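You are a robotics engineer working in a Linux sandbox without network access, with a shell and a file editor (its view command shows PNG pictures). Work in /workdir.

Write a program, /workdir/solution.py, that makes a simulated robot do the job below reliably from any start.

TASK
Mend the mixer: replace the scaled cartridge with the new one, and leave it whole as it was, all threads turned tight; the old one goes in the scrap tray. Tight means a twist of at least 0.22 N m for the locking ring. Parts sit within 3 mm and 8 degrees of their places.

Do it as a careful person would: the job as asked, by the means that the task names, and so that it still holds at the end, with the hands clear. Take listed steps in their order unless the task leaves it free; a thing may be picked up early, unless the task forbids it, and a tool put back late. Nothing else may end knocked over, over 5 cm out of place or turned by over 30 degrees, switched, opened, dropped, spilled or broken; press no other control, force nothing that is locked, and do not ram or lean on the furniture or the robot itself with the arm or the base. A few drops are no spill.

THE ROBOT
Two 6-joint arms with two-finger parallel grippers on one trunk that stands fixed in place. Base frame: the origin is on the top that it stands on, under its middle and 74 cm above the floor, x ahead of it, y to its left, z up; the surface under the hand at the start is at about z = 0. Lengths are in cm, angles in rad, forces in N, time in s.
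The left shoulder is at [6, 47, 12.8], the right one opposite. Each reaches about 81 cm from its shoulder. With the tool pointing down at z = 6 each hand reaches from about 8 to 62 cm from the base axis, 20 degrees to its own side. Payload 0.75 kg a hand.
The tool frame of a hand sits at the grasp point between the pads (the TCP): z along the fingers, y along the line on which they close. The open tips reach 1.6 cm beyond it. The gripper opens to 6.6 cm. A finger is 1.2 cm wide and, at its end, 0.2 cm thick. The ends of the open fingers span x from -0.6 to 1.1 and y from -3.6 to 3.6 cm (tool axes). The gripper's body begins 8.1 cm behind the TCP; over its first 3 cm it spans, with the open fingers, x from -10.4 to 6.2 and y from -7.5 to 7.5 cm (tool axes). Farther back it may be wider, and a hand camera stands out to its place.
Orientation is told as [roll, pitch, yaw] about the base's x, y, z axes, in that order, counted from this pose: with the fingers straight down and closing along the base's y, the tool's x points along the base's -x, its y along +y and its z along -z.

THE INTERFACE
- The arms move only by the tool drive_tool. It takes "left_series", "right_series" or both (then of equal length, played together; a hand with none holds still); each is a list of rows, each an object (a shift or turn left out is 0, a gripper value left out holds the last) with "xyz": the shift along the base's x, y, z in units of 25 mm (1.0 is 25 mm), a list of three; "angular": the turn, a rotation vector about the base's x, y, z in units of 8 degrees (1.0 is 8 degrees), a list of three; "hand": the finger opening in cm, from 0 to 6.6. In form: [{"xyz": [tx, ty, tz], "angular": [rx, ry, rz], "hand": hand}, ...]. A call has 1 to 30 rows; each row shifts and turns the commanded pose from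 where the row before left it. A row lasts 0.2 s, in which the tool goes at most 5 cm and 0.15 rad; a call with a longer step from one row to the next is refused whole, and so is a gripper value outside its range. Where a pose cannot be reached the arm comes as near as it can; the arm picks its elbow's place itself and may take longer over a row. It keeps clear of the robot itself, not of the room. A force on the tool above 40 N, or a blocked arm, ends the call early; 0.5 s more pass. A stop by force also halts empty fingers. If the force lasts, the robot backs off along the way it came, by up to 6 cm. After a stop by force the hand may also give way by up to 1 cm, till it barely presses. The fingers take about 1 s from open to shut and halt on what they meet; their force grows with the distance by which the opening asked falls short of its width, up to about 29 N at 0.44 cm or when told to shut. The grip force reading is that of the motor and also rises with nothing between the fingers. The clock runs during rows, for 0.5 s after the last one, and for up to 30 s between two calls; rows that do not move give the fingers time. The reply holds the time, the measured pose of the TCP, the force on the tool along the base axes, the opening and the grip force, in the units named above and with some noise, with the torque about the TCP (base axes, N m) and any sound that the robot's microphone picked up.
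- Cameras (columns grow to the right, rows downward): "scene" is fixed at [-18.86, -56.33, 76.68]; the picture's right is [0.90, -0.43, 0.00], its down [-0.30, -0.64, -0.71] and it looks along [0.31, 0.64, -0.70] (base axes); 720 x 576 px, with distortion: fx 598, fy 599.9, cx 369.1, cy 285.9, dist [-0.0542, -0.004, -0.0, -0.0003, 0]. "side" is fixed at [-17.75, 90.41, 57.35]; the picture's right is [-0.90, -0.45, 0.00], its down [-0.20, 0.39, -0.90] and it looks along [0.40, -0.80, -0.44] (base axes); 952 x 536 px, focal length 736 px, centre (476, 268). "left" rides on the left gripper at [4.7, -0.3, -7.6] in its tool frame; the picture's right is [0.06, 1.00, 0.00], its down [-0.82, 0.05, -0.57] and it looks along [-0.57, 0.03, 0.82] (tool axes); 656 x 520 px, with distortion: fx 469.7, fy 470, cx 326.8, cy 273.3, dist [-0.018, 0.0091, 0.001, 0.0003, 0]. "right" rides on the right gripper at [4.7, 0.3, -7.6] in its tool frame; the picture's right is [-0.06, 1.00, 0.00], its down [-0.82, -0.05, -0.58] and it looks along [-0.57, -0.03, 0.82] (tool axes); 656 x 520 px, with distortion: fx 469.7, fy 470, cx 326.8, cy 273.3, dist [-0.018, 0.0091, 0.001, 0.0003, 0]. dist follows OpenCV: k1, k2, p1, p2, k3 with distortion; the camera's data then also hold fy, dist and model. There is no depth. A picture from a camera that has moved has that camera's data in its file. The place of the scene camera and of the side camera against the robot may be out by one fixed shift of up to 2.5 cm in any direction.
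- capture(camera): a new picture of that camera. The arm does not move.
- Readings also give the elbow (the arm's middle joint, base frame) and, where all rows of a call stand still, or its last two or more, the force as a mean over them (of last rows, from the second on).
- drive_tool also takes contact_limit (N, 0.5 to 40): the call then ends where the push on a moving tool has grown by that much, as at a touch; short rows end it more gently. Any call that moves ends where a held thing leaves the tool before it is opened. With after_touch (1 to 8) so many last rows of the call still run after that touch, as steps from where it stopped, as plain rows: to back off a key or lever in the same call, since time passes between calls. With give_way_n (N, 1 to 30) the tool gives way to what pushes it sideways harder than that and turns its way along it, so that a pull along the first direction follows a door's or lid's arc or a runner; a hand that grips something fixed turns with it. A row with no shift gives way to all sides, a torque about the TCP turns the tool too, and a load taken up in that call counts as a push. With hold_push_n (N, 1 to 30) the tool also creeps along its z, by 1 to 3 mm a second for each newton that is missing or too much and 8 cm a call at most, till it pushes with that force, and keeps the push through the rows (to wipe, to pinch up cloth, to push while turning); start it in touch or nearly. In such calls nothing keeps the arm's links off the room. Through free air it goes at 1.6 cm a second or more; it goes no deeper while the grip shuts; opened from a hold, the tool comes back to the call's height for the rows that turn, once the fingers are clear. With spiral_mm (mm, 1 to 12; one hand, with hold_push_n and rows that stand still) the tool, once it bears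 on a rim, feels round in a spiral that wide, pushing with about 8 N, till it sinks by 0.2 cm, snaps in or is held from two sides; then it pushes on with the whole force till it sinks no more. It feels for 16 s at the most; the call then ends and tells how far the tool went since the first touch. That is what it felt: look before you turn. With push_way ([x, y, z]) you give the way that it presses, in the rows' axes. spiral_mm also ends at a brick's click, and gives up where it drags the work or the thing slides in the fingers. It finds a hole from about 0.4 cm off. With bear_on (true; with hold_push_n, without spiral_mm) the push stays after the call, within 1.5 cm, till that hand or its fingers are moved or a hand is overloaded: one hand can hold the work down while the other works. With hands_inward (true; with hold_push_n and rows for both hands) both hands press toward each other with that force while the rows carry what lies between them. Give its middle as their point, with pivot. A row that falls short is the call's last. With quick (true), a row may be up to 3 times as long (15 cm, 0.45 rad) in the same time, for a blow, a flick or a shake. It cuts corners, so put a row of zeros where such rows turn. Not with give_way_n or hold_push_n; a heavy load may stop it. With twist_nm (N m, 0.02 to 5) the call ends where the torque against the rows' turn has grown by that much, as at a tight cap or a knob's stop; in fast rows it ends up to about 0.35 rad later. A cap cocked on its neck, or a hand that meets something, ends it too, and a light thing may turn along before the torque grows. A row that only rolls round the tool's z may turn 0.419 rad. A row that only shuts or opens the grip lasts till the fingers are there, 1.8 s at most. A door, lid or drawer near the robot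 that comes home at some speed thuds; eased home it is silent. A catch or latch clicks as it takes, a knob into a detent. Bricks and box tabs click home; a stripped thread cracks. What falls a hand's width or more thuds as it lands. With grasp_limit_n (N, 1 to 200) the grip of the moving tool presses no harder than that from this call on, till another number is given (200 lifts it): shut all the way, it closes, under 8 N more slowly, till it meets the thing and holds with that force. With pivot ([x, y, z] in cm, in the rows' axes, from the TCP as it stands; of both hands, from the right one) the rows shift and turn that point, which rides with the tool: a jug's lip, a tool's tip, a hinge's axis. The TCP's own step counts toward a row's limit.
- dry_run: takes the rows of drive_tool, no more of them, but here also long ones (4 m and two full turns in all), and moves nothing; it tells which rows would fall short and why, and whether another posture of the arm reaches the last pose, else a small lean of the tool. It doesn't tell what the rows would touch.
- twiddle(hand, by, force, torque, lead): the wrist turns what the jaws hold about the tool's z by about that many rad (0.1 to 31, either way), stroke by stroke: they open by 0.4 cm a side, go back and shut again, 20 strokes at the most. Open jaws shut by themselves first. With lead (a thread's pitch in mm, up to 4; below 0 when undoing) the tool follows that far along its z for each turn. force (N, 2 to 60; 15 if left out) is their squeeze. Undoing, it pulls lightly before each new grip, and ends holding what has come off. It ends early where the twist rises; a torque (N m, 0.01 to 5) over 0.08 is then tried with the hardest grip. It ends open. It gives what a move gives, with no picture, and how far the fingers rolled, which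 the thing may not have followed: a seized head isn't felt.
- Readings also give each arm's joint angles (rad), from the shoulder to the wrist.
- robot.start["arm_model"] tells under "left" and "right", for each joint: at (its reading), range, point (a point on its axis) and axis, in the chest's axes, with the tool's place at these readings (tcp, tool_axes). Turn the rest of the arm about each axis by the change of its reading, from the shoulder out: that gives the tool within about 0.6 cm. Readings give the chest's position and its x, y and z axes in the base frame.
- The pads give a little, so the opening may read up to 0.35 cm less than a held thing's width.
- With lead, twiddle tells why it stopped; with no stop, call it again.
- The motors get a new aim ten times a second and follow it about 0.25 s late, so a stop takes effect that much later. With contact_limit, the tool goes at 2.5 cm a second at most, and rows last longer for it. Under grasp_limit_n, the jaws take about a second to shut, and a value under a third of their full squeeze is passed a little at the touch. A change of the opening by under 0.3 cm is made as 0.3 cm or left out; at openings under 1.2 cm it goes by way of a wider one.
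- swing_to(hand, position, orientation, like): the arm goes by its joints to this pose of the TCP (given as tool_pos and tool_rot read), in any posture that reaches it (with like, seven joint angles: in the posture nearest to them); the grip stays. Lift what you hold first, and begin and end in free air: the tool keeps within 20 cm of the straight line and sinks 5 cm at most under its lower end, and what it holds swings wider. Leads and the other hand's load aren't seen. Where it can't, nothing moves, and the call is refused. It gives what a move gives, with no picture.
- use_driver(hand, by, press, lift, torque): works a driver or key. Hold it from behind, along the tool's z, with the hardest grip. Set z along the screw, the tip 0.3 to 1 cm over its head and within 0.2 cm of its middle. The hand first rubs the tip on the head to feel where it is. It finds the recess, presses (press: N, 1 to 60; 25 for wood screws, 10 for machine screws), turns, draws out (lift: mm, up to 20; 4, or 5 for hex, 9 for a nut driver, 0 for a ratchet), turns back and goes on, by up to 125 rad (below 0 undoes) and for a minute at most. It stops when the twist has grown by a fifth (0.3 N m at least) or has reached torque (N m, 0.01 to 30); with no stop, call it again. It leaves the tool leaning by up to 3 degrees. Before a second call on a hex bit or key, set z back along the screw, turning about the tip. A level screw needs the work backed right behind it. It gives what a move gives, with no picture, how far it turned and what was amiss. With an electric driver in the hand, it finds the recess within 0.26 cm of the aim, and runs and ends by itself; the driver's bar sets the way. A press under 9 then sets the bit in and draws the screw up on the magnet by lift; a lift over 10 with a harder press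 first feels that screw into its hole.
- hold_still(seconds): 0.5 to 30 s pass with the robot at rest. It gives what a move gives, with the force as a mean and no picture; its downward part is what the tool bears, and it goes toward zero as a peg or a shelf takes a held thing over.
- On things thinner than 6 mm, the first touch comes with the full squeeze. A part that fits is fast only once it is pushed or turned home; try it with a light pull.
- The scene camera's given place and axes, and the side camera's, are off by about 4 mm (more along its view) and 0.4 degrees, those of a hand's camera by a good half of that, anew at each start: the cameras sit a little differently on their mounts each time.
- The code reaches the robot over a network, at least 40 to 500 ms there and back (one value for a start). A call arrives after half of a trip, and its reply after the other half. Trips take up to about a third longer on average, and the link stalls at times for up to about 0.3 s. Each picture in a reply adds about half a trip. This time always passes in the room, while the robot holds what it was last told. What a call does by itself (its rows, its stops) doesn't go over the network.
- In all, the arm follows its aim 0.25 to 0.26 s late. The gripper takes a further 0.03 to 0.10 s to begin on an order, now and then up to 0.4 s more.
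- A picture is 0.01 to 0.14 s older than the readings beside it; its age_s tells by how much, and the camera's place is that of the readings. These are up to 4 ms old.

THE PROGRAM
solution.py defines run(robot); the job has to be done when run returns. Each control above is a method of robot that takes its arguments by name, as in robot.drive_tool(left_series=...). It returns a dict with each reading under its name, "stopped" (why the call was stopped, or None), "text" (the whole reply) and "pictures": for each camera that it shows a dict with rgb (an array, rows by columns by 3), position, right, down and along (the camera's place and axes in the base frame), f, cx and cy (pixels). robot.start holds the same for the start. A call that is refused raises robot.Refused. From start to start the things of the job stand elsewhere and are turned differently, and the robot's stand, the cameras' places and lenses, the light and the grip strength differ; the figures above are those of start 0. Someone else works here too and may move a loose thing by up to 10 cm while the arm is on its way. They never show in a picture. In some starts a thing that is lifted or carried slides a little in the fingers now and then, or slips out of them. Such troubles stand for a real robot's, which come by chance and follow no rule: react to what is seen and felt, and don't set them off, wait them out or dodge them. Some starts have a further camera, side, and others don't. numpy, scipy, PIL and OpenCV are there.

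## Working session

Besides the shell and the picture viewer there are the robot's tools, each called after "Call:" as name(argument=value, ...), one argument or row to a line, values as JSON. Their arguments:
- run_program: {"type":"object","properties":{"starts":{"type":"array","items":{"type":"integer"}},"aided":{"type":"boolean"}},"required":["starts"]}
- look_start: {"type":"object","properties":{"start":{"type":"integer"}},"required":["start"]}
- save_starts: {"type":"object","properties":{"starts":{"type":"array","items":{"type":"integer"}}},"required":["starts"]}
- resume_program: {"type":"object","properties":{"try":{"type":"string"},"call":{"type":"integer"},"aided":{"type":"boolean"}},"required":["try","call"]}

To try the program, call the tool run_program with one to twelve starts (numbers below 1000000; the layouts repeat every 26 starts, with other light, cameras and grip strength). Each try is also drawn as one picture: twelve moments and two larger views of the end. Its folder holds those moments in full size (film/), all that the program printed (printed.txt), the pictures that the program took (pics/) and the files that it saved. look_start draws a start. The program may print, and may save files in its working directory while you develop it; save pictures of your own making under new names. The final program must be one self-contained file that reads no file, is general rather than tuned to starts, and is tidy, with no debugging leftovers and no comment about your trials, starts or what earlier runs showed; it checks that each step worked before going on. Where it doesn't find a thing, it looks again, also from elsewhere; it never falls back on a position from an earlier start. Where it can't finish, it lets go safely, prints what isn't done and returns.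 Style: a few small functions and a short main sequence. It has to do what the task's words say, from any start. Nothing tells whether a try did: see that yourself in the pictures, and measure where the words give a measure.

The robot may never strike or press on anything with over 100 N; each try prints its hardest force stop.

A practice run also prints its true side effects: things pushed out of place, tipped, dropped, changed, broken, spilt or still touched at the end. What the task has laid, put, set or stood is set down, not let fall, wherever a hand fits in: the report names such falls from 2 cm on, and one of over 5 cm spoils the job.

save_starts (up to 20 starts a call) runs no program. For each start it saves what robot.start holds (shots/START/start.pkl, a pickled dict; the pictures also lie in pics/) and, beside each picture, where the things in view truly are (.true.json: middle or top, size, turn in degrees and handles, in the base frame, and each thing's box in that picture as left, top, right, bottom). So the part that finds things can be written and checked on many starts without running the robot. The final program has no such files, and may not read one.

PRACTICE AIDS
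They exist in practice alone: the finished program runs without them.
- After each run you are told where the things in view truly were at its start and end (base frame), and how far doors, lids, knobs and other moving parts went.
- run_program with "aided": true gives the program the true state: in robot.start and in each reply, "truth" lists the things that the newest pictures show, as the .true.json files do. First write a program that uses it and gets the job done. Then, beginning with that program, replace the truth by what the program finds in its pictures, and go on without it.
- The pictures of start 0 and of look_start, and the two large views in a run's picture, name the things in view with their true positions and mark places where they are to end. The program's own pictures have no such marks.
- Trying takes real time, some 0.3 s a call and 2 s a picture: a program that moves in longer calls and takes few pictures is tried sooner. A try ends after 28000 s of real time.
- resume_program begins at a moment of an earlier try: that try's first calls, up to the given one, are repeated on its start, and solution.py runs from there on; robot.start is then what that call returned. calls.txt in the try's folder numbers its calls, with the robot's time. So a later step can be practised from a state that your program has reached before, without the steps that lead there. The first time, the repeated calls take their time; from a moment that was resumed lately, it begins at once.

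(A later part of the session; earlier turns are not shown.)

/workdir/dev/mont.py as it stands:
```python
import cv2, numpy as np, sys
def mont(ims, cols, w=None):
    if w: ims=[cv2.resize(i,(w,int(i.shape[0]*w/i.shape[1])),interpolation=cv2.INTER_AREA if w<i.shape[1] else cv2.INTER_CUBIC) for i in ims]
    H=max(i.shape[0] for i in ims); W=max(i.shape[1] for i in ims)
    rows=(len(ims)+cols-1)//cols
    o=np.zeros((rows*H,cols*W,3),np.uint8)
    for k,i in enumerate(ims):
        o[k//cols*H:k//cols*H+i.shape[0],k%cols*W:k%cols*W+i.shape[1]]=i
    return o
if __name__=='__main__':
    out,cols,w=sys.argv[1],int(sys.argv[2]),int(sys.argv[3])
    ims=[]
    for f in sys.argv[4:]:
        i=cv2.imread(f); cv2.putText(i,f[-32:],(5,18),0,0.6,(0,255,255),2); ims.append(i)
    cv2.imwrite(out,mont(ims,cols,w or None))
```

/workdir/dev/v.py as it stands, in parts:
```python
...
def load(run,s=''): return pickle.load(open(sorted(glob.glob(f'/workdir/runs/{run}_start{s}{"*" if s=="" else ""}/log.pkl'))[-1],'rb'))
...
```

```bash
cd /workdir; cat src/e_bench.py src/f_handling.py
```

```text
# ---------------------------------------------------------------- the bench

HAND = np.vstack([lattice((-2, 2), (-7.5, 7.5), (-10.5, -8.1)), lattice((2, 6.2), (-2, 2), (-12, -7.5)),
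                  lattice((-10.4, -2), (-2, 2), (-13, -11)), lattice((-3.5, 3.5), (-3.5, 3.5), (-WRIST, -13))])


def gripper(opening):
    """Points in the hand's body and on its fingers, in the tool's frame."""
    edge = np.linspace((0.6, opening / 2 + 0.3, 1.6), (2.8, opening / 2 + 2.7, -5), 7)
    return np.vstack([HAND, *(edge * (x, y, 1) for x, y in product((-1, 1), repeat=2))])


def table_colours(view):
    """The logarithm of the colour that each cell shows, or nan where the view does not get there."""
    return np.where(view.shows(CELLS)[..., None], np.log(sample(view.colours(1.5), view.project(CELLS)) + 5), np.nan)


def map_table(views, base):
    """Which cells are bare, and how high the fixed things stand, from views all round the mixer."""
    colours = np.ma.masked_invalid([table_colours(view) for view in views])
    light = colours.mean(-1, keepdims=True)
    features = np.ma.concatenate([(colours - light) / 0.04, light / 0.55], -1)
    x, y, _ = np.moveaxis(CELLS, -1, 0)
    ahead, aside, _ = np.moveaxis(apply(inv(base), CELLS), -1, 0)
    usual = np.ma.median(np.ma.median(features, 0)[(np.hypot(x, y) < 28) & (ahead > 0)], 0)
    plain = (abs(features - usual).max(-1) < 1).mean(0)
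    bare = binary_opening((plain >= 0.5).filled(False), np.ones((5, 5)))
    yellow = ((colours[..., 0] - colours[..., 2]).mean(0) > 0.7).filled(False)
    block, pole = (abs(x) < BLOCK[0]) & (abs(y) < BLOCK[1]), np.hypot(ahead, aside)
    strange = (plain < 0.5).filled(False) & (distance_transform_edt(~block & ~yellow) > 4) & (pole > 8) & (ahead > 1)
    mast = (abs(aside) < 3.5) & (ahead < 2), 19 - 3.5 * ahead  # the robot's own, which leans back
    things = [mast, (binary_opening(strange, np.ones((8, 8))), 27),
              (np.hypot(x, y) < 2.3, 17), ((x < 0) & (x > -11.5) & (abs(y) < 1.5), 10), (pole < 4.7, 9),
              (block, BLOCK[2]), (~bare, 0)]
    return bare, np.select(*zip(*things), -1)


def park(arm):
    side = np.sign(arm.points[0, 1])
    arm.travel(arm.base @ tool_pose((16, 29 * side, 30), -side * 1.6))


class Bench:
    """The two arms, of which one works while the other is parked, and what stands on the table."""

    def __init__(self, robot):
        self.left, self.right = Arm(robot, "left"), Arm(robot, "right")
        self.arm = self.left
        self.bare = self.height = self.tray = None  # maps over CELLS

    def call(self, arm):
        """Makes this arm the working one."""
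        if arm is not self.arm:
            park(self.arm)
            self.arm = arm
        return arm

    def arm_for(self, at, first):
        """The arm that works best at a place; the one named first, if it can."""
        if norm(at[:2]) < 8:
            return self.left
        return first if first.covers(at) else max(self.left, self.right, key=lambda arm: arm.ceiling(at))

    def owner(self, part):
        """The arm that brings a part to its place."""
        return self.arm_for(self.tray_middle, self.left) if part is OLD else self.left

    @property
    def tray_middle(self):
        return CELLS[self.tray > self.tray.max() - 0.4].mean(0)

    def places_for(self, part, near, reach):
        """Where a part may rest, within reach of a place: on the table, the block or the empty socket."""
        places = (near * [1, 1, 0] + grid(reach, 0.25)).reshape(-1, 3)
        outside = (abs(places) - BLOCK)[:, :2].max(1)
        apart = cdist(places, [other.middle * [1, 1, 0] for other in PARTS if other is not part]).min(1)
        places[:, 2] = np.select([norm(places, axis=1) < 2.3, outside < 0], [OLD.mouth, BLOCK[2]])
        return places[(abs(outside) > 0.9) & (apart > 2) & (self.height[cell_of(places)] < 20)]

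    def room(self, poses, points, mover=None):
        """The clearance of these points, in each of these poses, from everything but the part that is being moved."""
        height = np.maximum(self.height, np.where(self.tray > 0, 2.8, -1))
        for part in PARTS:
            if part is not mover:
                top = apply(part.pose, part.shape.outline(apply(inv(part.pose), part.middle + 40 * UP))[0])
                np.maximum.at(height, cell_of(top), top[:, 2])
        free = np.arange(36) > height[..., None]
        field = distance_transform_edt(free, (0.5, 0.5, 1)) - distance_transform_edt(~free, (0.5, 0.5, 1))
        x, y, z = np.moveaxis((np.array([apply(T, points) for T in poses]) - CELLS[0, 0]) * [2, 2, 1], -1, 0)
        return -np.log(np.exp(-3 * map_coordinates(field, [y, x, z], order=1, mode="nearest")).sum(-1)) / 3

    def free_spot(self, part, rest, path):
        """Where a part can rest like this, with room for these tool poses: near the mixer, and in its owner's reach."""
        arm = self.arm
        cells = CELLS[::3, ::3][distance_transform_edt(self.bare, 0.5)[::3, ::3] > 4]
        cells = [cell for cell in cells if arm.covers(cell) and self.owner(part).covers(cell) and norm(cell) < 32]
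        spots = np.array([upright(cell, yaw) for cell in cells for yaw in np.radians(np.arange(0, 360, 45))])
        if cells:
            bulk = [apply(T, gripper(OPEN)) for T in path] + [apply(rest, part.shape.outline(40 * UP, 1)[0])]
            at = spots[:, :3, 3]
            merit = np.minimum(self.room(spots, np.vstack(bulk), part), 2.5) + 0.1 * spots[:, 0, 0]
            merit -= 0.04 * abs(norm(at - arm.shoulder, axis=1) - 38) + 0.03 * norm(at, axis=1)
            merit -= 0.04 * np.maximum(0, -4 - at[:, 0])  # toward the table's rear edge
            for other in PARTS:
                merit -= 0.2 * np.maximum(0, 8 - norm(at - other.middle, axis=1)) * (other is not part)
            for spot in spots[np.argsort(-merit)]:
                if all(arm.reaches(spot @ T) for T in path):
                    return spot
        raise Trouble(f"there is no free place for the {part.name}")


def lookout(arm, yaw, z):
    """A pose from which the hand's camera sees the whole mixer, or None."""
    for back in range(6, 26, 2):
        pitch = np.clip(np.arctan2(back + 4.7, z - 1.4) - 0.62, 0, 0.4)
        T = upright(UP * z, yaw) @ tool_pose((-back, 0, 0), 0, -pitch)
        if arm.stretch(T) < REACH - 1:
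            return T if arm.reaches(T) else None
    return None


def views_from(arm, poses):
    views = []
    for T in poses:
        if T is not None:
            arm.move(T)
            views.append(arm.look())
    return views


def find_mixer(arm):
    """Ties the arm to the mixer's frame, roughly, by the dots on the handle."""
    z = HANDLE.seat + DOTS[0, 2]
    for *at, yaw in ((16, 22, 32, -90), (16, 14, 30, -90), (8, 16, 32, -45), (22, 18, 32, -130), (16, 30, 32, -90)):
        view, = views_from(arm, [tool_pose(at, np.radians(yaw))])
        dots = find_dots(view, z)
        if dots is not None:
            base = inv(handle_pose(view, dots, z))
            arm.error[12:] = base[0, 3], base[1, 3], yaw_of(base)
            return view
    raise Failure("the mixer is nowhere to be seen")


def survey(bench):
    """Calibrates both arms on the mixer, maps the table, and finds the new cartridge and the tray."""
    left, right = bench.left, bench.right
    right.swing((20, -30, 34), 0)
    left.swing((20, 30, 34), 0)
    views = [find_mixer(left)]
    rounds = ((-225, 28), (-180, 22), (-135, 28), (-90, 21), (-45, 27), (0, 22), (45, 25), (90, 22))
    views += views_from(left, [lookout(left, np.radians(yaw), z) for yaw, z in rounds])
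    calibrate(left, views + views_from(left, [tool_pose(21 * UP, np.radians(yaw)) for yaw in (70, -20, -110, -200)]))
    views += views_from(left, [tool_pose((-3, 8, 30), np.radians(yaw)) for yaw in (-200, -150, -40, 20, 80)])
    bench.bare, bench.height = map_table(views, left.base)
    bench.call(right).error[12:] = left.error[12:]
    rounds = ((-35, 26), (-15, 19), (0, 28), (25, 19), (50, 26), (10, 22))
    others = views_from(right, [lookout(right, bearing(-right.shoulder) + np.radians(yaw), z) for yaw, z in rounds])
    calibrate(right, others)
    bench.call(left)
    views += others + [right.look()]
    NEW.pose, _ = max((locate(bench, view, NEW, np.array([0, -8, 0]), 32) for view in views), key=score_of)
    bench.tray = max(map(tray_depth, views), key=np.max)
# ---------------------------------------------------------------- finding, taking and setting down

PAD = 0.8  # from the TCP to where the pads bear on a part


def stations(bench, arm, at, turns, offsets):
    """Tool poses with room for the hand: turned so far from the arm's bearing, so far short of a place and so high."""
    poses = [upright(at * [1, 1, 0], bearing(at - arm.shoulder) + turn) @ tool_pose((-back, 0, z))
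             for (back, z), turn in product(offsets, turns)]
    for T in poses:
        T[2, 3] = min(max(T[2, 3], 21 * (norm(T[:2, 3]) < 13)), arm.ceiling(T[:3, 3]) - 0.5)
    return [T for T, room in zip(poses, bench.room(poses, gripper(OPEN), arm.load))
            if room > 0.3 and T[2, 3] > 8 and apply(inv(arm.base), T[:3, 3])[0] > -3 and arm.reaches(T)]


def look_from(bench, arm, T):
    bench.call(arm).travel(T, None if arm.load else OPEN)
    return arm.look()


def look_at(bench, arm, at, turns, offsets=((2, 15), (6, 15), (6, 22), (12, 25))):
    """A view from the first of these stations that shows a place best; None if the hand gets to none."""
    poses, around = stations(bench, arm, at, turns, offsets), at + np.vstack([circle(2.3, z, 8) for z in (-1.5, 1.5)])
    return look_from(bench, arm, max(poses, key=lambda T: arm.preview(T).shows(around).sum())) if poses else None


def look_closely(bench, part, at):
    """The best find of a part about a place; from a second side if the first fails."""
    finds = [(part.pose, 0, None)]
    for turns in ((0, 0.8, -0.8), (1.6, -1.6, 2.4, -2.4)):
        view = look_at(bench, bench.arm_for(at, bench.owner(part)), at, turns)
        finds += [(*locate(bench, view, part, at, 3), view)] if view else []
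        if score_of(finds[-1]) > SEEN:
            break
    return max(finds, key=score_of)


def look_round(bench, part, centre):
    """Places where views from all round a centre seem to show a part."""
    arm = bench.arm_for(centre, bench.arm)
    views = [look_from(bench, arm, T) for T in stations(bench, arm, centre, np.linspace(-2.6, 2.6, 6), [(0, 25)])]
    places = [UP * OLD.mouth] if norm(centre[:2]) < 9 else []
    for T, share in [locate(bench, view, part, centre * [1, 1, 0], 25) for view in views]:
        place = apply(T, part.shape.middle)
        places += [place] if share > 0.5 and all(norm(place - other) > 1.5 for other in places) else []
    return places


def search(bench, part):
    """Finds a part at its last place or, if it has gone, ever farther round that, and calls the arm that saw it."""
    def merit(find):
        misses = sum(norm(apply(find[0], part.shape.middle) - miss) < 2.5 for miss in part.misses)
        return score_of(find) - 0.15 * misses * (score_of(find) < 0.87)

    last = part.middle
    best, enough = look_closely(bench, part, last), 0.9 if part.fallen else SEEN
    for centre in [last, *last + circle(20, 0, 6)]:
        if merit(best) < enough:
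            finds = [look_closely(bench, part, place) for place in look_round(bench, part, centre)]
            best, enough = max([best, *finds], key=merit), SEEN + 0.09
    if score_of(best) < SEEN:
        raise Failure(f"the {part.name} is nowhere to be seen")
    (part.pose, _, view), part.fallen = best, False
    bench.call(view.arm)


def find_tray(bench):
    """Looks for the tray at its last place, then round that, till its whole width shows."""
    for offset, turn in product([ORIGIN, *circle(15, 0, 6)], (0, 1.6, -1.6, 2.7)):
        at = bench.tray_middle + offset
        view = look_at(bench, bench.arm_for(at, bench.left), at, [turn], [(6, 25), (2, 25)])
        if view and tray_depth(view).max() > 2.5:
            bench.tray = tray_depth(view)
            if bench.tray.max() > 4.8:
                return
    raise Failure("the scrap tray is nowhere to be seen")


def find_lug(bench):
    """Looks down on the new cartridge from one side after another, till its lug shows."""
    turns = wrapped(yaw_of(NEW.pose) + np.arange(4) * QUARTER - bearing(NEW.middle - bench.arm.shoulder))
    for turn in sorted(turns, key=abs):
        view = look_at(bench, bench.arm, NEW.middle, turn + np.array([0, 0.3, -0.3]), [(1, 14.5), (4, 14.5), (4, 22)])
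        found, share = locate(bench, view, NEW, NEW.middle, 2) if view else (None, 0)
        lug = lug_pose(view, found) if share > SEEN else None
        if lug is not None:
            NEW.pose = lug
            return
    raise Trouble("the new cartridge's lug does not show")


def grasp_pose(part, turn, lean=0.0):
    """The tool's pose round a part, turned against it and leaning, with the tips clear of what it rests on."""
    heading = bearing(part.pose[:3, 2 * part.lying])
    T = tool_pose(apply(part.pose, UP * (part.grip - PAD)), heading + turn, lean) @ pose(-PAD * UP)
    floor = (part.pose - part.shape.resting(part.pose))[2, 3]
    return raised(T, max(0, floor + 1.85 - T[2, 3]))


def rest_of(part, held):
    """By how many quarter turns a held part is off upright when it is set down, and the tool's lean for that."""
    angle = np.arctan2(-held[0, 2], -held[2, 2])
    step = 2 if part is HANDLE and held[2, 0] > -0.66 else 1  # the handle only rolls over on the tip of its lever
    ways = [(abs(quarters), quarters * QUARTER - angle) for quarters in range(-2, 3, step)]
    return min(ways, key=lambda way: (max(abs(way[1]), 0.95), way[0]))


def grasp_cost(bench, part, T, turn, lean):
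    """Least for a grasp from which the part can be fitted, more the farther that leaves it from standing upright."""
    held = inv(T) @ part.pose
    quarters, last_lean = rest_of(part, held)
    on_lever = part is HANDLE and abs(held[1, 0]) > 0.75
    if abs(held[1, 2]) > 0.22 or on_lever or abs(last_lean) > 1 or not bench.arm.reaches(T):
        return np.inf
    fits = held[2, 2] < -0.98 and bench.left.reaches(tool_pose(UP * (part.seat + part.grip), turn))
    return 1.3 * (not fits) + (part is not OLD) * quarters + 0.3 * abs(lean) + 0.3 * abs(last_lean) + 0.1 * abs(turn)


def best_grasp(bench, part):
    """The turn and lean of the best grasp that has room; chance has a say once one has failed."""
    grasps = np.radians(list(product(range(-180, 180, 15), [0] if part.mounted else [0, 25, -25, 45, -45])))
    poses = [grasp_pose(part, *grasp) for grasp in grasps]
    merit = np.random.default_rng(len(part.misses)).uniform(0, 0.5, len(grasps)) * (len(part.misses) - 1)
    if not part.mounted:
        merit += np.minimum(bench.room(poses, gripper(part.width + 2), part), 1.2)
        merit[bench.room(poses, np.vstack([HAND, HAND - 4 * UP]), part) < 0] = -np.inf
    merit -= [grasp_cost(bench, part, T, *grasp) for T, grasp in zip(poses, grasps)]
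    if merit.max() == -np.inf:
        raise Trouble(f"the {bench.arm.side} hand does not get at the {part.name}")
    return grasps[merit.argmax()]


def close_on(arm, part):
    """Grips the part; goes a little higher if the fingers have caught what is under it, lower if nothing."""
    for _ in range(3):
        arm.relieve()
        arm.grip(0)
        if abs(arm.opening - part.width) < 0.35:
            arm.load, arm.held, part.misses = part, inv(arm.tool) @ part.pose, ()
            return
        goal = raised(arm.tool, 0.25 * np.sign(arm.opening - part.width))
        arm.grip(part.width + 2)
        arm.move(raised(goal, 1.5))
        arm.descend(goal, 0.5)
    raise Trouble(f"the fingers missed the {part.name}")


def let_go(arm):
    arm.relieve()
    part, arm.load = arm.load, None
    part.pose = arm.tool @ arm.held
    arm.grip(part.width + 2)
    arm.move(arm.tool @ pose(-4 * UP))


def reach_for(bench, part):
    """Brings the fingers round a part, following it by sight, and grips it."""
    arm = bench.arm
    part.misses += (part.middle,)
    if part is NEW and part.standing and not part.mounted and arm is bench.left:
        find_lug(bench)
    grasp = best_grasp(bench, part)
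    arm.travel(grasp_pose(part, *grasp) @ pose(-4 * UP), part.width + 2)
    for back in (1.5, 0):
        view = arm.look()
        found, share = refine(view, part.shape, part.pose, shift=0.3, rise=0.1, tilt=0.005)
        if share > SEEN - 0.2:
            part.pose = found
        elif part.mounted or view.shows(part.middle[None]).all():
            raise Trouble(f"the {part.name} is no longer there")
        goal = grasp_pose(part, *grasp) @ pose(-back * UP)
        if not arm.descend(goal, 0.7) and (arm.tool - goal)[2, 3] > 0.9:
            arm.move(raised(arm.tool, 4))
            raise Trouble(f"the hand met something on its way to the {part.name}")
    arm.settle(goal)
    close_on(arm, part)


def way_down(arm):
    """Tool poses that bring the load to rest over the origin, as nearly upright as may be."""
    quarters, lean = rest_of(arm.load, arm.held)
    if arm.load is HANDLE and quarters == 1:  # the lever's tip stays on the table, and the hub rolls over
        way, slopes = np.sign(lean), np.linspace(1.3, 0.25, 6)
        arc = zip(8 * np.cos(slopes) - 2 * slopes - 7.2, 8 * np.sin(slopes) + 0.3, slopes - 0.25)
        return [tool_pose((way * x, 0, z), 0, way * tilt) for x, z, tilt in arc]
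    return [raised(arm.load.shape.resting(tool_pose(ORIGIN, 0, lean) @ arm.held) @ inv(arm.held), 1)]


def set_down(arm, path):
    """Follows these tool poses, lowers the load till it is borne, and lets go."""
    arm.travel(raised(path[0], 4))
    arm.descend(path[0], 1.5)
    for T in path[1:]:
        arm.move(T)
    arm.lower(7)
    if not -3.5 < (arm.tool - path[-1])[2, 3] < 1.5:
        raise Trouble(f"the {arm.load.name} did not come to stand")
    let_go(arm)


def set_aside(bench):
    """Stands whatever the hand holds on a free spot."""
    arm, part = bench.arm, bench.arm.load
    if part:
        path = way_down(arm)
        rest = replace(part, pose=path[-1] @ arm.held)
        next_grasp = tool_pose(path[-1][:3, 3]) if rest.standing or len(path) > 1 else grasp_pose(rest, 0, QUARTER / 2)
        set_down(arm, bench.free_spot(part, rest.pose, [*path, next_grasp]) @ path)


def bin_it(bench):
    """Sets the held cartridge down in the middle of the tray, if that is still there."""
    arm, middle = bench.arm, bench.tray_middle
    view = look_at(bench, arm, middle + 1.5 * UP, (0, 0.8, -0.8, 1.6, -1.6), [(1, 17)])
    if not view or tray_depth(view)[cell_of(middle)] < 2:
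        raise Trouble("the scrap tray is no longer there")
    spots = [upright(middle + 0.4 * UP, yaw_of(arm.tool) + turn) @ way_down(arm)[0] for turn in (0, QUARTER, -QUARTER)]
    set_down(arm, [max(spots, key=arm.reaches)])
    OLD.placed = True
```

```bash
cd /workdir; cat src/g_mixer.py; cat src/b_parts.py
```

```text
# ---------------------------------------------------------------- work on the mixer

def roll(arm, angle, **options):
    """Rolls the wrist to this angle, following the thread."""
    lead = PITCH * (angle - arm.q[5]) / (2 * np.pi) if arm.load is RING else 0
    aim = arm.aim + arm.joints_for(raised(arm.tool, lead)) - arm.q
    arm.drive(np.r_[aim[:5], angle], **options)


def regrip(arm, angle):
    """Lets go of the ring, rolls the wrist to this angle and grips the ring again."""
    RING.pose, arm.load = pose(UP * (arm.tool @ arm.held)[2, 3]), None
    arm.grip(5.4)
    roll(arm, angle)
    arm.settle(grasp_pose(RING, yaw_of(arm.tool)))
    close_on(arm, RING)


def unscrew(arm):
    """Turns the ring back, stroke by stroke, till it follows a light pull."""
    for _ in range(9):
        regrip(arm, -ROLL_RANGE)
        roll(arm, ROLL_RANGE)
        z, aim = arm.tool[2, 3], arm.aim
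        for _ in range(5):
            arm.push(UP * 0.3)
            if arm.tool[2, 3] > z + 0.5:
                return
            if arm.force[2] < -12:
                break
        arm.drive(aim)
    let_go(arm)
    raise Trouble("the locking ring does not come off its thread")


def tighten(arm, running):
    """Turns on by a degree at a time, and unwinds the wrist; returns the most twist that read over the running one."""
    peak = arm.twist - running
    for _ in range(10):
        if peak < TIGHT + 0.13:
            arm.drive(arm.aim - [0, 0, 0, 0, 0, 0.02])
            peak = max(peak, arm.twist - running)
    arm.drive(np.r_[arm.aim[:5], arm.q[5]])
    return peak


def screw_down(arm):
    """Turns the ring down, stroke by stroke; tells whether it got tight, with a margin for the reading's noise."""
    twists = [0.15]  # their median is the wrist's own friction, which reads while the ring runs freely
    for _ in range(9):
        regrip(arm, ROLL_RANGE)
        arm.push(-0.15 * UP)
        for angle in np.linspace(ROLL_RANGE - 0.3, 0.1 - ROLL_RANGE, 4):
            roll(arm, angle, twist_nm=0.25)
            running = np.median(twists)
            twists.append(arm.twist)
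            peak = tighten(arm, running) if arm.stopped or arm.twist > running + 0.1 else 0
            if peak > TIGHT + 0.05:
                print(f"The locking ring is tightened with {peak:.2f} N m.")
                return True
    return False


def lift(arm, height):
    """Draws the held part straight up."""
    start = arm.tool
    for rise in np.arange(0.6, height + 1):
        arm.move(raised(start, rise))
        if arm.force[2] < -25:
            arm.move(start)
            let_go(arm)
            raise Trouble("what the hand holds does not come off")


def clear_of_mixer(part):
    """The height of a part's foot at which it is free of the mixer."""
    return 1 + (part.mouth if part.shape is CARTRIDGE else OLD.seat + 6.6)


def take(bench, part):
    """Takes a part from the mixer or from the table."""
    arm, part.placed = bench.arm, False
    reach_for(bench, part)
    if part.mounted:
        if part is RING:
            unscrew(arm)
        lift(arm, clear_of_mixer(part) - part.pose[2, 3])
    else:
        arm.move(arm.tool @ pose(-4 * UP))


def check_hold(arm):
    """Measures where the part now is in the fingers; one that has tipped there has to be taken anew."""
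    part = arm.load
    found, share = refine(arm.look(), part.shape, arm.tool @ arm.held, rise=0.3, tilt=0.03)
    if share < SEEN - 0.2 or found[2, 2] < np.cos(0.12):
        raise Trouble(f"the {part.name} is askew in the fingers")
    level = arm.tool @ arm.held
    level = turned(level, wrapped(yaw_of(found) - yaw_of(level)))
    arm.held = inv(arm.tool) @ pose(apply(found, part.shape.middle) - apply(level, part.shape.middle)) @ level


def goes_home(arm, goal):
    """Lowers the held part; a keyed one that hangs is turned to and fro, a clipped one is pressed till it snaps."""
    part, straight = arm.load, arm.aim[5]
    arm.lower(9)
    for angle in straight + np.radians([-4, 4, -8, 8]):
        if len(part.shape.boxes) and (arm.tool - goal)[2, 3] > 0.25 and "snap" not in arm.sounds:
            roll(arm, angle)
            arm.lower(9)
    if (arm.tool - goal)[2, 3] > {NEW: 0.25, RING: 0.9}.get(part, 0.5):
        return False
    if part in (HANDLE, SHROUD):
        if "snap" not in arm.sounds:
            roll(arm, straight)
            arm.lower(28)
        return "snap" in arm.sounds
    return True


def put_on(arm, part):
    """Lines the held part up over its seat and lowers it; where it catches, lifts it and tries a hair to one side."""
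    seat = pose(UP * part.seat)
    arm.travel(raised(seat @ inv(arm.held), clear_of_mixer(part) + 0.3 - part.seat))
    for count in range(6):
        check_hold(arm)
        aside = 0.07 * np.sqrt(count) * np.array([np.cos(2.4 * count), np.sin(2.4 * count), 0])
        goal = pose(aside) @ seat @ inv(arm.held)
        mouth = raised(goal, part.mouth - part.seat + 0.3)
        if arm.descend(mouth, 0.6):
            arm.settle(mouth)
            if goes_home(arm, goal):
                arm.relieve()
                part.placed = screw_down(arm) if part is RING else True
                let_go(arm)
                return
        lift(arm, max(1, (mouth - arm.tool)[2, 3] + 1))
    raise Trouble(f"the {part.name} does not go home")


# ---------------------------------------------------------------- the job

def remove(bench, part):
    """Tells whether the part is seen to be off the mixer; if not, takes it."""
    search(bench, part)
    if not part.mounted:
        return True
    take(bench, part)
    return False


def scrap(bench, part):
    """Tells whether the part is seen in the tray; if not, brings it there, or within reach of the arm that can."""
    find_tray(bench)
    search(bench, part)
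    if part.placed and bench.tray[cell_of(part.middle)] > 1 and part.middle[2] < 4.5:
        return True
    take(bench, part)
    if bench.arm is bench.owner(part):
        bin_it(bench)
    return False


def refit(bench, part):
    """Tells whether the part is seen on its seat; if not, takes it, and fits it if it is upright in the left hand."""
    search(bench, part)
    if part.placed and norm(part.pose[:3, 3] - UP * part.seat) < 0.35:
        return True
    take(bench, part)
    if bench.arm is bench.left and bench.arm.held[2, 2] < -0.99:
        put_on(bench.arm, part)
    return False


def insist(step, bench, part):
    """Repeats a step, each time with empty hands and from what is then seen, till it finds its part in place."""
    for _ in range(20):
        try:
            set_aside(bench)
            for other in PARTS:
                if other.fallen:
                    search(bench, other)
            if step(bench, part):
                return
        except Trouble as trouble:
            print(f"Once more, as {trouble}.")
    raise Failure(f"the {part.name} does not get to its place")


def withdraw(bench):
    """Sets down what is still held, and takes the hand clear."""
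    for _ in range(4):
        try:
            set_aside(bench)
            park(bench.arm)
            return
        except (Trouble, bench.arm.robot.Refused) as trouble:
            print(f"On withdrawing, {trouble}.")


def run(robot):
    steps = [(remove, HANDLE), (remove, SHROUD), (remove, LIMITER), (remove, RING), (scrap, OLD),
             (refit, NEW), (refit, RING), (refit, LIMITER), (refit, SHROUD), (refit, HANDLE)]
    bench = Bench(robot)
    try:
        survey(bench)
        while steps:
            step, part = steps[0]
            insist(step, bench, part)
            del steps[0]
        print("The mixer is mended.")
    except (Failure, Trouble, robot.Refused) as failure:
        undone = ", ".join(f"{step.__name__} the {part.name}" for step, part in steps)
        print(f"Stopped, as {failure}. Not done: {undone}.")
    withdraw(bench)
# ---------------------------------------------------------------- the parts

BLOCK = (6.03, 7.04, 2.75)  # half length, half width and height of the mixer's wooden foot
DOTS = np.array([[-0.8, 0.4, 2.31], [-0.8, -0.4, 2.31]])  # red and blue, on the handle
PITCH = 0.15  # of the locking ring's thread
TIGHT = 0.22  # the least twist that it needs, in N m

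# Weights of a pixel's shares of red, green and blue, whose sum passes 1 where that colour shows.
RED, BRASS, BROWN, BLUE, YELLOW = np.array([[7, -7, 0], [0, 8, -8], [11, 0, -11], [-14, 0, 14], [2.5, 2.5, -5]])


@dataclass(eq=False)
class Part:
    name: str
    shape: Shape
    colour: np.ndarray
    seat: float  # height of its foot on the mixer
    mouth: float  # height of its foot where it meets what guides it
    grip: float  # height of the TCP over its foot
    width: float  # the opening that reads in a firm grip
    pose: np.ndarray = None
    fallen: bool = False  # it slipped out, and has not been seen since
    placed: bool = False  # it was felt to go home or, as scrap, to stand in the tray
    misses: tuple = ()  # where the hand has reached for it in vain

    def __post_init__(self):
        self.pose = pose(UP * self.seat) if self.pose is None else self.pose

    @property
    def middle(self):
        return apply(self.pose, self.shape.middle)

    @property
    def mounted(self):
        return norm(self.middle[:2]) < 3 and self.middle[2] > 9

    @property
    def standing(self):
        return self.pose[2, 2] > 0.7

    @property
    def lying(self):
        return abs(self.pose[2, 2]) <= 0.7


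BARREL = Shape([(1.27, 0), (1.27, 3.2), (0.88, 3.21), (0.88, 4.83), (0.83, 4.93)],
               [(1.27, 0), (1.27, 3.2), (0.88, 3.2), (0.83, 4.93)])
STEM, LUG = [(-0.38, -0.38, 4.93), (0.38, 0.38, 6.6)], [(-1.55, -0.2, 1.5), (-1.27, 0.2, 2)]
CARTRIDGE = Shape(BARREL.profile, BARREL.rims, [STEM, LUG])
LEVER = Shape([(2, 0), (2, 1.86), (1.71, 2.3)], [(2, 0), (2, 1.86), (1.71, 2.3)],
              [[(-8, -0.99, 1.58), (-1.7, 0.99, 1.97)], [(-7.87, -0.86, 1.7), (-1.67, 0.86, 2.09)],
               [(-0.45, -0.45, 0), (0.45, 0.45, 1)]], DOTS)
DOME = Shape([(2.31, 0), (2.31, 3.15), (2.25, 3.55), (1.98, 4), (1.53, 4.42)], [(1.44, 4.42), (2.31, 0), (2.15, 0)])
COLLAR = Shape([(1.335, 0), (1.335, 0.93)], [(1.335, 0), (0.92, 0), (1.335, 0.93), (0.92, 0.93)])
NUT = Shape([(1.98, 0), (1.98, 2.68), (1.89, 2.83)], [(1.98, 0), (1.62, 0), (1.89, 2.83), (0.98, 2.83)])

HANDLE = Part("handle", LEVER, None, 15.3, 16.8, 2.2, 3.9)
SHROUD = Part("shroud", DOME, None, 10.8, 14.0, 2.8, 4.42)
LIMITER = Part("heat limiter", COLLAR, RED, 14.0, 15.15, 1.85, 2.55)
RING = Part("locking ring", NUT, BRASS, 11.2, 12.7, 2.4, 3.88)
OLD = Part("scaled cartridge", CARTRIDGE, BROWN, 10.2, 12.25, 5.15, 1.65)
NEW = Part("new cartridge", CARTRIDGE, BLUE, 10.2, 12.25, 5.15, 1.65)
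PARTS = (HANDLE, SHROUD, LIMITER, RING, OLD, NEW)
```

```bash
cd /workdir; ls runs/033_start23/pics | sed -n '1,6p;150,282p' | tr '\n' ' '; echo; cat runs/033_start23/pics/$(ls runs/033_start23/pics | grep json | tail -1); awk '$2>940 && $2<1420' runs/033_start23/calls.txt | awk '{printf "%s:%s%s ", $1,$2,($4=="capture"?"C":"")}' | cut -c1-3500
```

```text
000_left.json 000_left.png 000_right.json 000_right.png 000_scene.json 000_scene.png 528_left.png 530_left.json 530_left.png 532_left.json 532_left.png 538_left.json 538_left.png 554_left.json 554_left.png 556_left.json 556_left.png 558_left.json 558_left.png 560_left.json 560_left.png 562_left.json 562_left.png 564_left.json 564_left.png 566_left.json 566_left.png 569_left.json 569_left.png 571_left.json 571_left.png 573_left.json 573_left.png 579_left.json 579_left.png 636_left.json 636_left.png 655_left.json 655_left.png 669_left.json 669_left.png 673_left.json 673_left.png 675_left.json 675_left.png 677_left.json 677_left.png 679_left.json 679_left.png 681_left.json 681_left.png 683_left.json 683_left.png 685_left.json 685_left.png 687_left.json 687_left.png 689_left.json 689_left.png 691_left.json 691_left.png 694_left.json 694_left.png 696_left.json 696_left.png 698_left.json 698_left.png 700_left.json 700_left.png 703_left.json 703_left.png 705_left.json 705_left.png 707_left.json 707_left.png 709_left.json 709_left.png 711_left.json 711_left.png 713_left.json 713_left.png 716_left.json 716_left.png 719_left.json 719_left.png 721_left.json 721_left.png 723_left.json 723_left.png 725_left.json 725_left.png 730_left.json 730_left.png 753_left.json 753_left.png 755_left.json 755_left.png 759_left.json 759_left.png 780_left.json 780_left.png 782_left.json 782_left.png 789_left.json 789_left.png 796_left.json 796_left.png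 870_left.json 870_left.png 873_left.json 873_left.png 875_left.json 875_left.png 880_left.json 880_left.png 887_left.json 887_left.png 908_left.json 908_left.png 910_left.json 910_left.png 912_left.json 912_left.png 918_left.json 918_left.png 925_left.json 925_left.png 940_left.json 940_left.png 977_left.json 977_left.png 979_left.json 979_left.png 981_left.json 981_left.png 988_left.json 988_left.png 995_left.json 995_left.png 
{"position": [11.79, 10.95, 28.84], "right": [-0.1609, 0.9859, -0.0474], "down": [0.8266, 0.1608, 0.5393], "along": [0.5392, 0.0476, -0.8408], "f": 469.7, "cx": 326.8, "cy": 273.3, "fy": 470.0, "dist": [-0.018, 0.0091, 0.001, 0.0003, 0], "model": "radial", "age_s": 0.036}561:941.4 562:942.3 563:943.0 564:943.9 565:944.6 566:945.6 567:952.2 568:956.4 569:957.2 570:958.4 571:965.0 572:969.2 573:970.0 574:970.8 575:971.6 576:972.4 577:973.2 578:974.0 579:974.8 580:975.5 581:976.3 582:977.1 583:977.9 584:984.5 585:989.1 586:989.2C 587:990.2 588:991.0 589:991.8 590:992.6 591:993.4 592:994.2 593:995.0 594:996.0 595:996.8 596:997.6 597:998.4 598:999.2 599:1000.0 600:1000.8 601:1001.6 602:1002.4 603:1003.2 604:1004.1 605:1004.2C 606:1005.2 607:1006.0 608:1006.8 609:1007.6 610:1008.4 611:1009.2 612:1010.0 613:1010.8 614:1011.6 615:1012.4 616:1013.2 617:1014.0 618:1014.8 619:1014.8C 620:1019.9 621:1024.0 622:1024.0C 623:1029.3 624:1029.4C 625:1032.9 626:1033.0C 627:1035.8 628:1035.9C 629:1038.7 630:1038.8C 631:1041.7 632:1041.7C 633:1044.6 634:1044.7C 635:1047.5 636:1047.6C 637:1061.2 638:1061.3C 639:1068.2 640:1068.3C 641:1075.1 642:1075.2C 643:1082.2 644:1082.3C 645:1088.9 646:1089.0C 647:1096.0 648:1096.1C 649:1106.3 650:1108.3 651:1108.4C 652:1111.2 653:1111.3C 654:1114.3 655:1114.4C 656:1117.3 657:1117.3C 658:1120.2 659:1120.3C 660:1123.1 661:1123.2C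 662:1135.2 663:1135.3C 664:1143.9 665:1145.9 666:1146.0C 667:1153.1 668:1153.2C 669:1162.3 670:1162.4C 671:1171.3 672:1171.4C 673:1172.4 674:1173.2 675:1174.0 676:1174.8 677:1174.8C 678:1175.8 679:1176.6 680:1177.5 681:1178.3 682:1180.0 683:1181.0 684:1188.2 685:1189.3 686:1190.1 687:1190.9 688:1191.7 689:1192.5 690:1193.3 691:1194.1 692:1194.9 693:1195.7 694:1196.5 695:1197.3 696:1198.7 697:1199.7 698:1204.7 699:1204.8C 700:1211.3 701:1211.7C 702:1212.7 703:1213.5 704:1214.3 705:1214.3C 706:1215.4 707:1216.2 708:1217.8 709:1218.8 710:1226.3 711:1231.5 712:1232.4 713:1233.2 714:1234.0 715:1234.8 716:1235.6 717:1236.4 718:1237.2 719:1238.0 720:1238.8 721:1239.6 722:1240.6 723:1241.6 724:1248.9 725:1250.7 726:1250.7C 727:1256.9 728:1257.0C 729:1258.0 730:1258.8 731:1259.6 732:1260.5 733:1261.3 734:1261.4C 735:1262.4 736:1263.3 737:1264.1 738:1265.3 739:1266.4 740:1270.0 741:1270.1C 742:1271.1 743:1271.9 744:1272.7 745:1273.5 746:1274.3 747:1275.1 748:1275.9 749:1276.7 750:1277.5 751:1278.3 752:1279.1 753:1279.9 754:1280.7 755:1281.5 756:1282.2 757:1283.0 758:1283.8 759:1284.6 760:1285.5 761:1286.3 762:1287.3 763:1290.5 764:1291.2 765:1292.0 766:1293.2 767:1294.0 768:1295.2 769:1298.8 770:1302.5 771:1306.1 772:1307.1 773:1313.7 774:1317.8 775:1318.5 776:1319.3 777:1320.2 778:1320.9 779:1322.5 780:1323.3 781:1324.5 782:1328.2 783:1331.9 784:1335.5 785:1336.5 786:1343.2 787:1347.2 788:1348.0 789:1348.8 790:1349.6 791:1351.1 792:1351.9 793:1353.1 794:1356.7 795:1360.3 796:1364.0 797:1364.9 798:1371.5 799:1375.7 800:1376.5 801:1377.3 802:1378.1 803:1379.8 804:1380.7 805:1381.9 806:1385.5 807:1387.6 808:1388.4 809:1389.2 810:1390.0 811:1391.0 812:1392.0 813:1394.2 814:1394.3C 815:1399.0 816:1399.1C 817:1407.9 818:1408.0C 819:1409.0 820:1409.8 821:1410.6 822:1411.4 823:1411.5C 824:1412.5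 825:1413.3 826:1414.1 827:1415.3 828:1416.3 
```

```bash
cd /workdir; cat src/a_geometry.py | head -80; cat dev/hook.py; cat dev/inject.py; cat dev/v.py
```

```text
"""Mends the mixer: takes it apart, swaps its cartridge and puts it together again.

Poses are 4 x 4 matrices, lengths are in cm. Once an arm is calibrated it works in the mixer's
frame: the origin is on the table under the mixer's axis, and the spout points along -x.
"""
from dataclasses import dataclass, replace
from functools import cache
from itertools import product

import cv2
import numpy as np
from numpy.linalg import inv, norm
from scipy.ndimage import binary_opening, distance_transform_edt, label, map_coordinates
from scipy.optimize import least_squares
from scipy.spatial.distance import cdist
from scipy.spatial.transform import Rotation

UP, ORIGIN, QUARTER = np.array([0, 0, 1.0]), np.zeros(3), np.pi / 2
DOWNWARD = np.diag([-1.0, 1, -1, 1])


class Trouble(Exception):
    """A step did not work, and may be tried again."""


class Failure(Exception):
    """The job cannot be finished."""


# ---------------------------------------------------------------- geometry

def pose(at=ORIGIN, turn=ORIGIN):
    """The pose at a place, turned by a rotation vector."""
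    T = np.eye(4)
    T[:3, :3], T[:3, 3] = cv2.Rodrigues(np.array(turn, float))[0], at
    return T


def frame(at, axes):
    return pose(at, Rotation.from_matrix(np.transpose(axes)).as_rotvec())


def upright(at, yaw=0.0):
    return pose(at, UP * yaw)


def tool_pose(at, yaw=0.0, lean=0.0):
    """The tool pointing down, but for a lean about the line on which the fingers close."""
    return upright(at, yaw) @ pose(turn=(0, lean, 0)) @ DOWNWARD


def raised(T, by):
    return pose(UP * by) @ T


def turned(T, by):
    return T @ pose(turn=UP * by)


def apply(T, points):
    return np.asarray(points) @ T[:3, :3].T + T[:3, 3]


def yaw_of(T):
    return np.arctan2(-T[0, 1], T[1, 1])


def bearing(way):
    return np.arctan2(way[1], way[0])


def wrapped(angle):
    return (angle + np.pi) % (2 * np.pi) - np.pi


def difference(goal, T):
    """The shift and the rotation vector that lead from T to the goal."""
    return np.r_[goal[:3, 3] - T[:3, 3], Rotation.from_matrix(goal[:3, :3] @ T[:3, :3].T).as_rotvec()]


"""dev logging around sol.py"""
import sys,pickle,time,traceback,inspect,numpy as np,cv2
import sol
from sol import *
np.set_printoptions(precision=2,suppress=True,linewidth=200)
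VIEWS=[];CALLS=[];STATE={};FITS=[];LAST={}
KEY={'handle':'handle','shroud':'shroud','heat limiter':'limiter','locking ring':'locking','scaled cartridge':'scaled','new cartridge':'new'}
def where():
    f=sys._getframe(2); names=[]
    while f:
        if f.f_code.co_filename.endswith(('sol.py','solution.py')) and f.f_code.co_name not in('run','drive','read','look','<genexpr>','<module>','<listcomp>','<lambda>','insist'): names.append(f.f_code.co_name)
        f=f.f_back
    return '>'.join(names[::-1])
def true_pose(o):
    n=o['name']; M=STATE['M']
    return pose(np.array(o['centre'])-M,UP*np.radians(o['yaw']+90))@pose([3 if 'handle' in n else .15 if 'cartridge' in n else 0,0,-o['size'][2]/2])
def short(o):
    T=true_pose(o); return f"{o['name'].split()[-1] if 'cartr' not in o['name'] else o['name'][:3]} {T[:3,3]} yaw={wrapped(yaw_of(T))*57.3:.0f} tilt={o.get('tilt')}"
def note(truth):
    if not truth: return
    STATE['truth']=truth
    if 'M' not in STATE:
        o=[o for o in truth if 'shroud' in o['name']]
        if not o: return
        STATE['M']=np.array(o[0]['centre'])*[1,1,0]
    out=[]
    for o in truth:
        if any(k in o['name'] for k in list(KEY.values())+['tray']):
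            s=short(o)
            if LAST.get(o['name'])!=s: out.append(s)
            LAST[o['name']]=s
    return ' | '.join(out)
def install(robot,verbose=True):
    sys.stdout=open('out.txt','w',buffering=1); STATE['t0']=time.time()
    print(note(robot.start.get('truth')))
    read,look=Arm.read,Arm.look
    def read2(self,r):
        load=self.load
        try: read(self,r)
        finally:
          if hasattr(self,'aim'):
            STATE['n']=STATE.get('n',0)+1; STATE[self.side]=self
            T=self.tool; w=where(); tr=note(r.get('truth'))
            CALLS.append(dict(n=STATE['n'],side=self.side,t=r['t'],q=self.q,aim=self.aim,F=self.force,T=np.array(r[self.side+'_torque']),w=self.opening,where=w,stopped=r['stopped'],tool=T,truth=r.get('truth'),load=load and load.name,held=self.held))
            extra={k:str(v)[:300] for k,v in r.items() if k in('stopped','heard') and v}; odd=[l for l in r['text'].split('\n') if any(x in l for x in('short','reach','clear','could'))]; extra.update({'odd':odd} if odd else {})
            foot=f" foot={(T@self.held)[:3,3]}" if load else ''
            if verbose: print(f"#{STATE['n']} {self.side[0]} {r['t']:.0f} {w} p={T[:3,3]} tilt={np.degrees(T[:2,2]).round(1)} yaw={np.degrees(yaw_of(T)):.0f} F={self.force} Tz={self.twist} w={self.opening}{foot}",extra or '',('T: '+tr) if tr else '')
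    def look2(self):
        cap=self.robot.capture; got={}
        class P:
            def capture(_,**k): got.update(cap(**k)); return got
        robot=self.robot; self.robot=P()
        try: v=look(self)
        finally: self.robot=robot
        STATE['n']=STATE.get('n',0)+1
        v.tag=where(); v.truth=got.get('truth'); v.opening=self.opening; v.n=STATE['n']; v.i=len(VIEWS); VIEWS.append(v); tr=note(v.truth)
        if verbose: print(f"#{STATE['n']} VIEW {len(VIEWS)-1} {v.tag}",('T: '+tr) if tr else '')
        return v
    Arm.read,Arm.look=read2,look2
    Arm.__getstate__=lambda s:{k:v for k,v in s.__dict__.items() if k not in('robot','reply','load')}
    def wrap(name):
        f=getattr(sol,name)
        def g(*a,**k):
            STATE['depth']=STATE.get('depth',0)+1
            try: r=f(*a,**k)
            finally: STATE['depth']-=1
            if not STATE['depth']:
                if name in('refine','locate'):
                    a=a[1:] if name=="locate" else a; shape=a[1].shape if name=="locate" else a[1]; T=r[0]
                    FITS.append(dict(view=a[0].i,shape=shape,T=T,score=r[1],kind=name,prior=a[2] if name=='refine' else a[1].pose,part=a[1].name if name=='locate' else None))
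                    print(f'   {name} {a[1].name[-7:] if name=="locate" else ""} v{a[0].i} {T[:3,3]} yaw={np.degrees(yaw_of(T)):.1f} tilt={np.degrees(T[:2,2]).round(1)} up={T[2,2]:.1f} score={r[1]:.2f}')
                elif name=='lug_pose': print('   lug',None if r is None else np.degrees(yaw_of(r)))
                elif name=='calibrate': print('   calibrate',r,np.degrees(a[0].error[:6]),a[0].error[6:])
                else: print('  ',name,r)
            return r
        setattr(sol,name,g)
    for n in('refine','locate','lug_pose','calibrate','best_grasp'): wrap(n)
    init=Bench.__init__
    def init2(self,*a): init(self,*a); STATE['bench']=self
    Bench.__init__=init2
def dump(**k):
    for v in VIEWS: v.rgb=None if 0 else v.rgb
    pickle.dump(dict(views=VIEWS,calls=CALLS,fits=FITS,L=STATE.get('left'),R=STATE.get('right'),bench=STATE.get('bench'),M=STATE.get('M'),parts=[(p.pose,None) for p in PARTS],**k),open('log.pkl','wb'))
    print('END real',round(time.time()-STATE['t0']),'calls',STATE.get('n'))
def go(robot,f):
    install(robot)
    try: f(robot)
    except BaseException: traceback.print_exc(file=sys.stdout)
    finally: dump(start=robot.start.get('truth'))
"""practice only: lets parts fall at chosen moments"""
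import sys, numpy as np, hook, sol
class Dropper:
    def __init__(s,robot,plan,seed):
        s.r=robot; s.plan=list(plan); s.rng=np.random.default_rng(seed); s.count={}; s.start=robot.start; s.Refused=robot.Refused
    def __getattr__(s,k): return getattr(s.r,k)
    def drive_tool(s,**k):
        side='left' if 'left_series' in k else 'right'; key=side+'_series'; arm=hook.STATE.get(side); rows=k[key]
        names=[]; f=sys._getframe(1)
        while f: names.append(f.f_code.co_name); f=f.f_back
        if arm and arm.load:
            for p in s.plan:
                part,where,n=p
                if part in arm.load.name and all(w in names for w in where.split('+')):
                    s.count[p]=s.count.get(p,0)+1
                    if s.count[p]>=n:
                        s.plan.remove(p); i=s.rng.integers(len(rows)); rows=[dict(r) for r in rows[:i+3]]; rows[i]['hand']=arm.load.width+0.8
                        print('DROP',p,'row',i,'of',len(k[key]))
                        s.r.drive_tool(**{key:rows}); r=s.r.drive_tool(**{key:[{'hand':0}]})
                        try: r=s.r.swing_to(hand=side,position=r[side+'_tool_pos'],orientation=r[side+'_tool_rot'])
                        except s.Refused: pass
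                        r['stopped']='stopped in row 1 (practice drop): the held thing left the tool'; return r
        return s.r.drive_tool(**k)
def go(robot,count=2,salt=0,parts=('handle','shroud','limiter','locking','scaled','new')):
    seed=int(abs(sum(robot.start['left_tool_pos'])+sum(robot.start['right_tool_pos']))*100)+salt
    rng=np.random.default_rng(seed); plan=[]
    for part in rng.choice(parts,count,replace=count>len(parts)):
        options=[('take+lift',rng.integers(2,4)),('set_down+travel',1),('set_down+travel',1),('put_on+travel',1),('put_on+travel',1),('put_on+descend',rng.integers(1,4))]
        options=options[:3] if part=='scaled' else options[3:] if part=='new' else options
        w,n=options[rng.integers(len(options))]; plan.append((str(part),w,int(n)))
    hook.go(Dropper(robot,plan,seed),lambda r:(print('NOTE plan',plan),sol.run(r)))
def cycle(robot,names,rounds,salt=0):
    """takes the named parts off and puts them on again, dropping the last one in every round"""
    seed=int(abs(sum(robot.start['left_tool_pos'])+sum(robot.start['right_tool_pos']))*100)+salt
    rng=np.random.default_rng(seed); d=Dropper(robot,[],seed)
    def f(r):
        b=sol.Bench(r); sol.survey(b); ps=[getattr(sol,n) for n in names]
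        for p in ps[:-1]: sol.insist(sol.remove,b,p)
        p=ps[-1]
        try:
            for i in range(rounds):
                sol.set_aside(b)
                d.count={}; d.plan=[(hook.KEY[p.name],*[('set_down+travel',1),('set_down+travel',1),('put_on+travel',1),('take+lift',3)][rng.integers(4)])]
                sol.insist(sol.remove,b,p); sol.insist(sol.refit,b,p); print('NOTE round',i,'done')
        except sol.Failure as e: print('Stopped',e)
        sol.withdraw(b)
    hook.go(d,f)
import sys,pickle,glob; sys.path.insert(0,'/workdir/dev')
import sol; from sol import *
from mont import mont
from vis import zoom,draw
np.set_printoptions(precision=2,suppress=True,linewidth=200)
def load(run,s=''): return pickle.load(open(sorted(glob.glob(f'/workdir/runs/{run}_start{s}{"*" if s=="" else ""}/log.pkl'))[-1],'rb'))
def bright(v): return np.clip((v.rgb/255.)**.7*280,0,255).astype(np.uint8)
def pic(v,tag=''):
    im=bright(v)[...,::-1].copy(); cv2.putText(im,tag,(5,22),0,0.7,(0,255,255),2); return im
def over(v,X,c=None,half=None,size=384,r=1.1,tag=''):
    u=v.project(X) if len(X) else None
    if half is None: half=max(np.ptp(np.clip(u,0,660),axis=0).max()*.58,20)
    c=(np.clip(u,0,660).min(0)+np.clip(u,0,660).max(0))/2 if c is None else v.project(c)
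    im,M=zoom(bright(v),c,half,size/2/half)
    if len(X): draw(im,u,M=M,r=r)
    im=cv2.resize(im,(size,size)); cv2.putText(im,tag,(5,18),0,0.55,(0,255,255),2); return im
def save(ims,cols,w=None): cv2.imwrite('/workdir/out/a.png',mont(ims,cols,w))
if __name__=='__main__':
    V=load(sys.argv[1],sys.argv[2])['views']; cols,w=int(sys.argv[3]),int(sys.argv[4]); sel=sys.argv[5:]
    save([pic(v,f'{i} {v.tag[-40:]}') for i,v in enumerate(V) if not sel or str(i) in sel or any(not s.isdigit() and s in v.tag for s in sel)],cols,w or None)
```

```bash
cd /workdir; cat > dev/pm.py <<'E'
import sys,json,cv2,numpy as np; sys.path.insert(0,'/workdir/dev')
from mont import mont
d=sys.argv[1]; cols,w=int(sys.argv[2]),int(sys.argv[3]); ims=[]
for n in sys.argv[4:]:
    import glob
    f=sorted(glob.glob(f'runs/{d}/pics/{int(n):03d}_*.png'))[0]; im=cv2.imread(f); j=json.load(open(f[:-3]+'json'))
    im=np.clip((im/255.)**.7*280,0,255).astype(np.uint8)
    cv2.putText(im,f"{n} {j['position']}",(5,28),0,0.9,(0,255,255),2); ims.append(im)
cv2.imwrite('/workdir/out/a.png',mont(ims,cols,w))
E
python3 dev/pm.py 033_start23 4 400 655 669 673 703 705 707 709 711 713 716 719 721 723 725 730 753 755 759 780 782
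```

```text
(no output)
```

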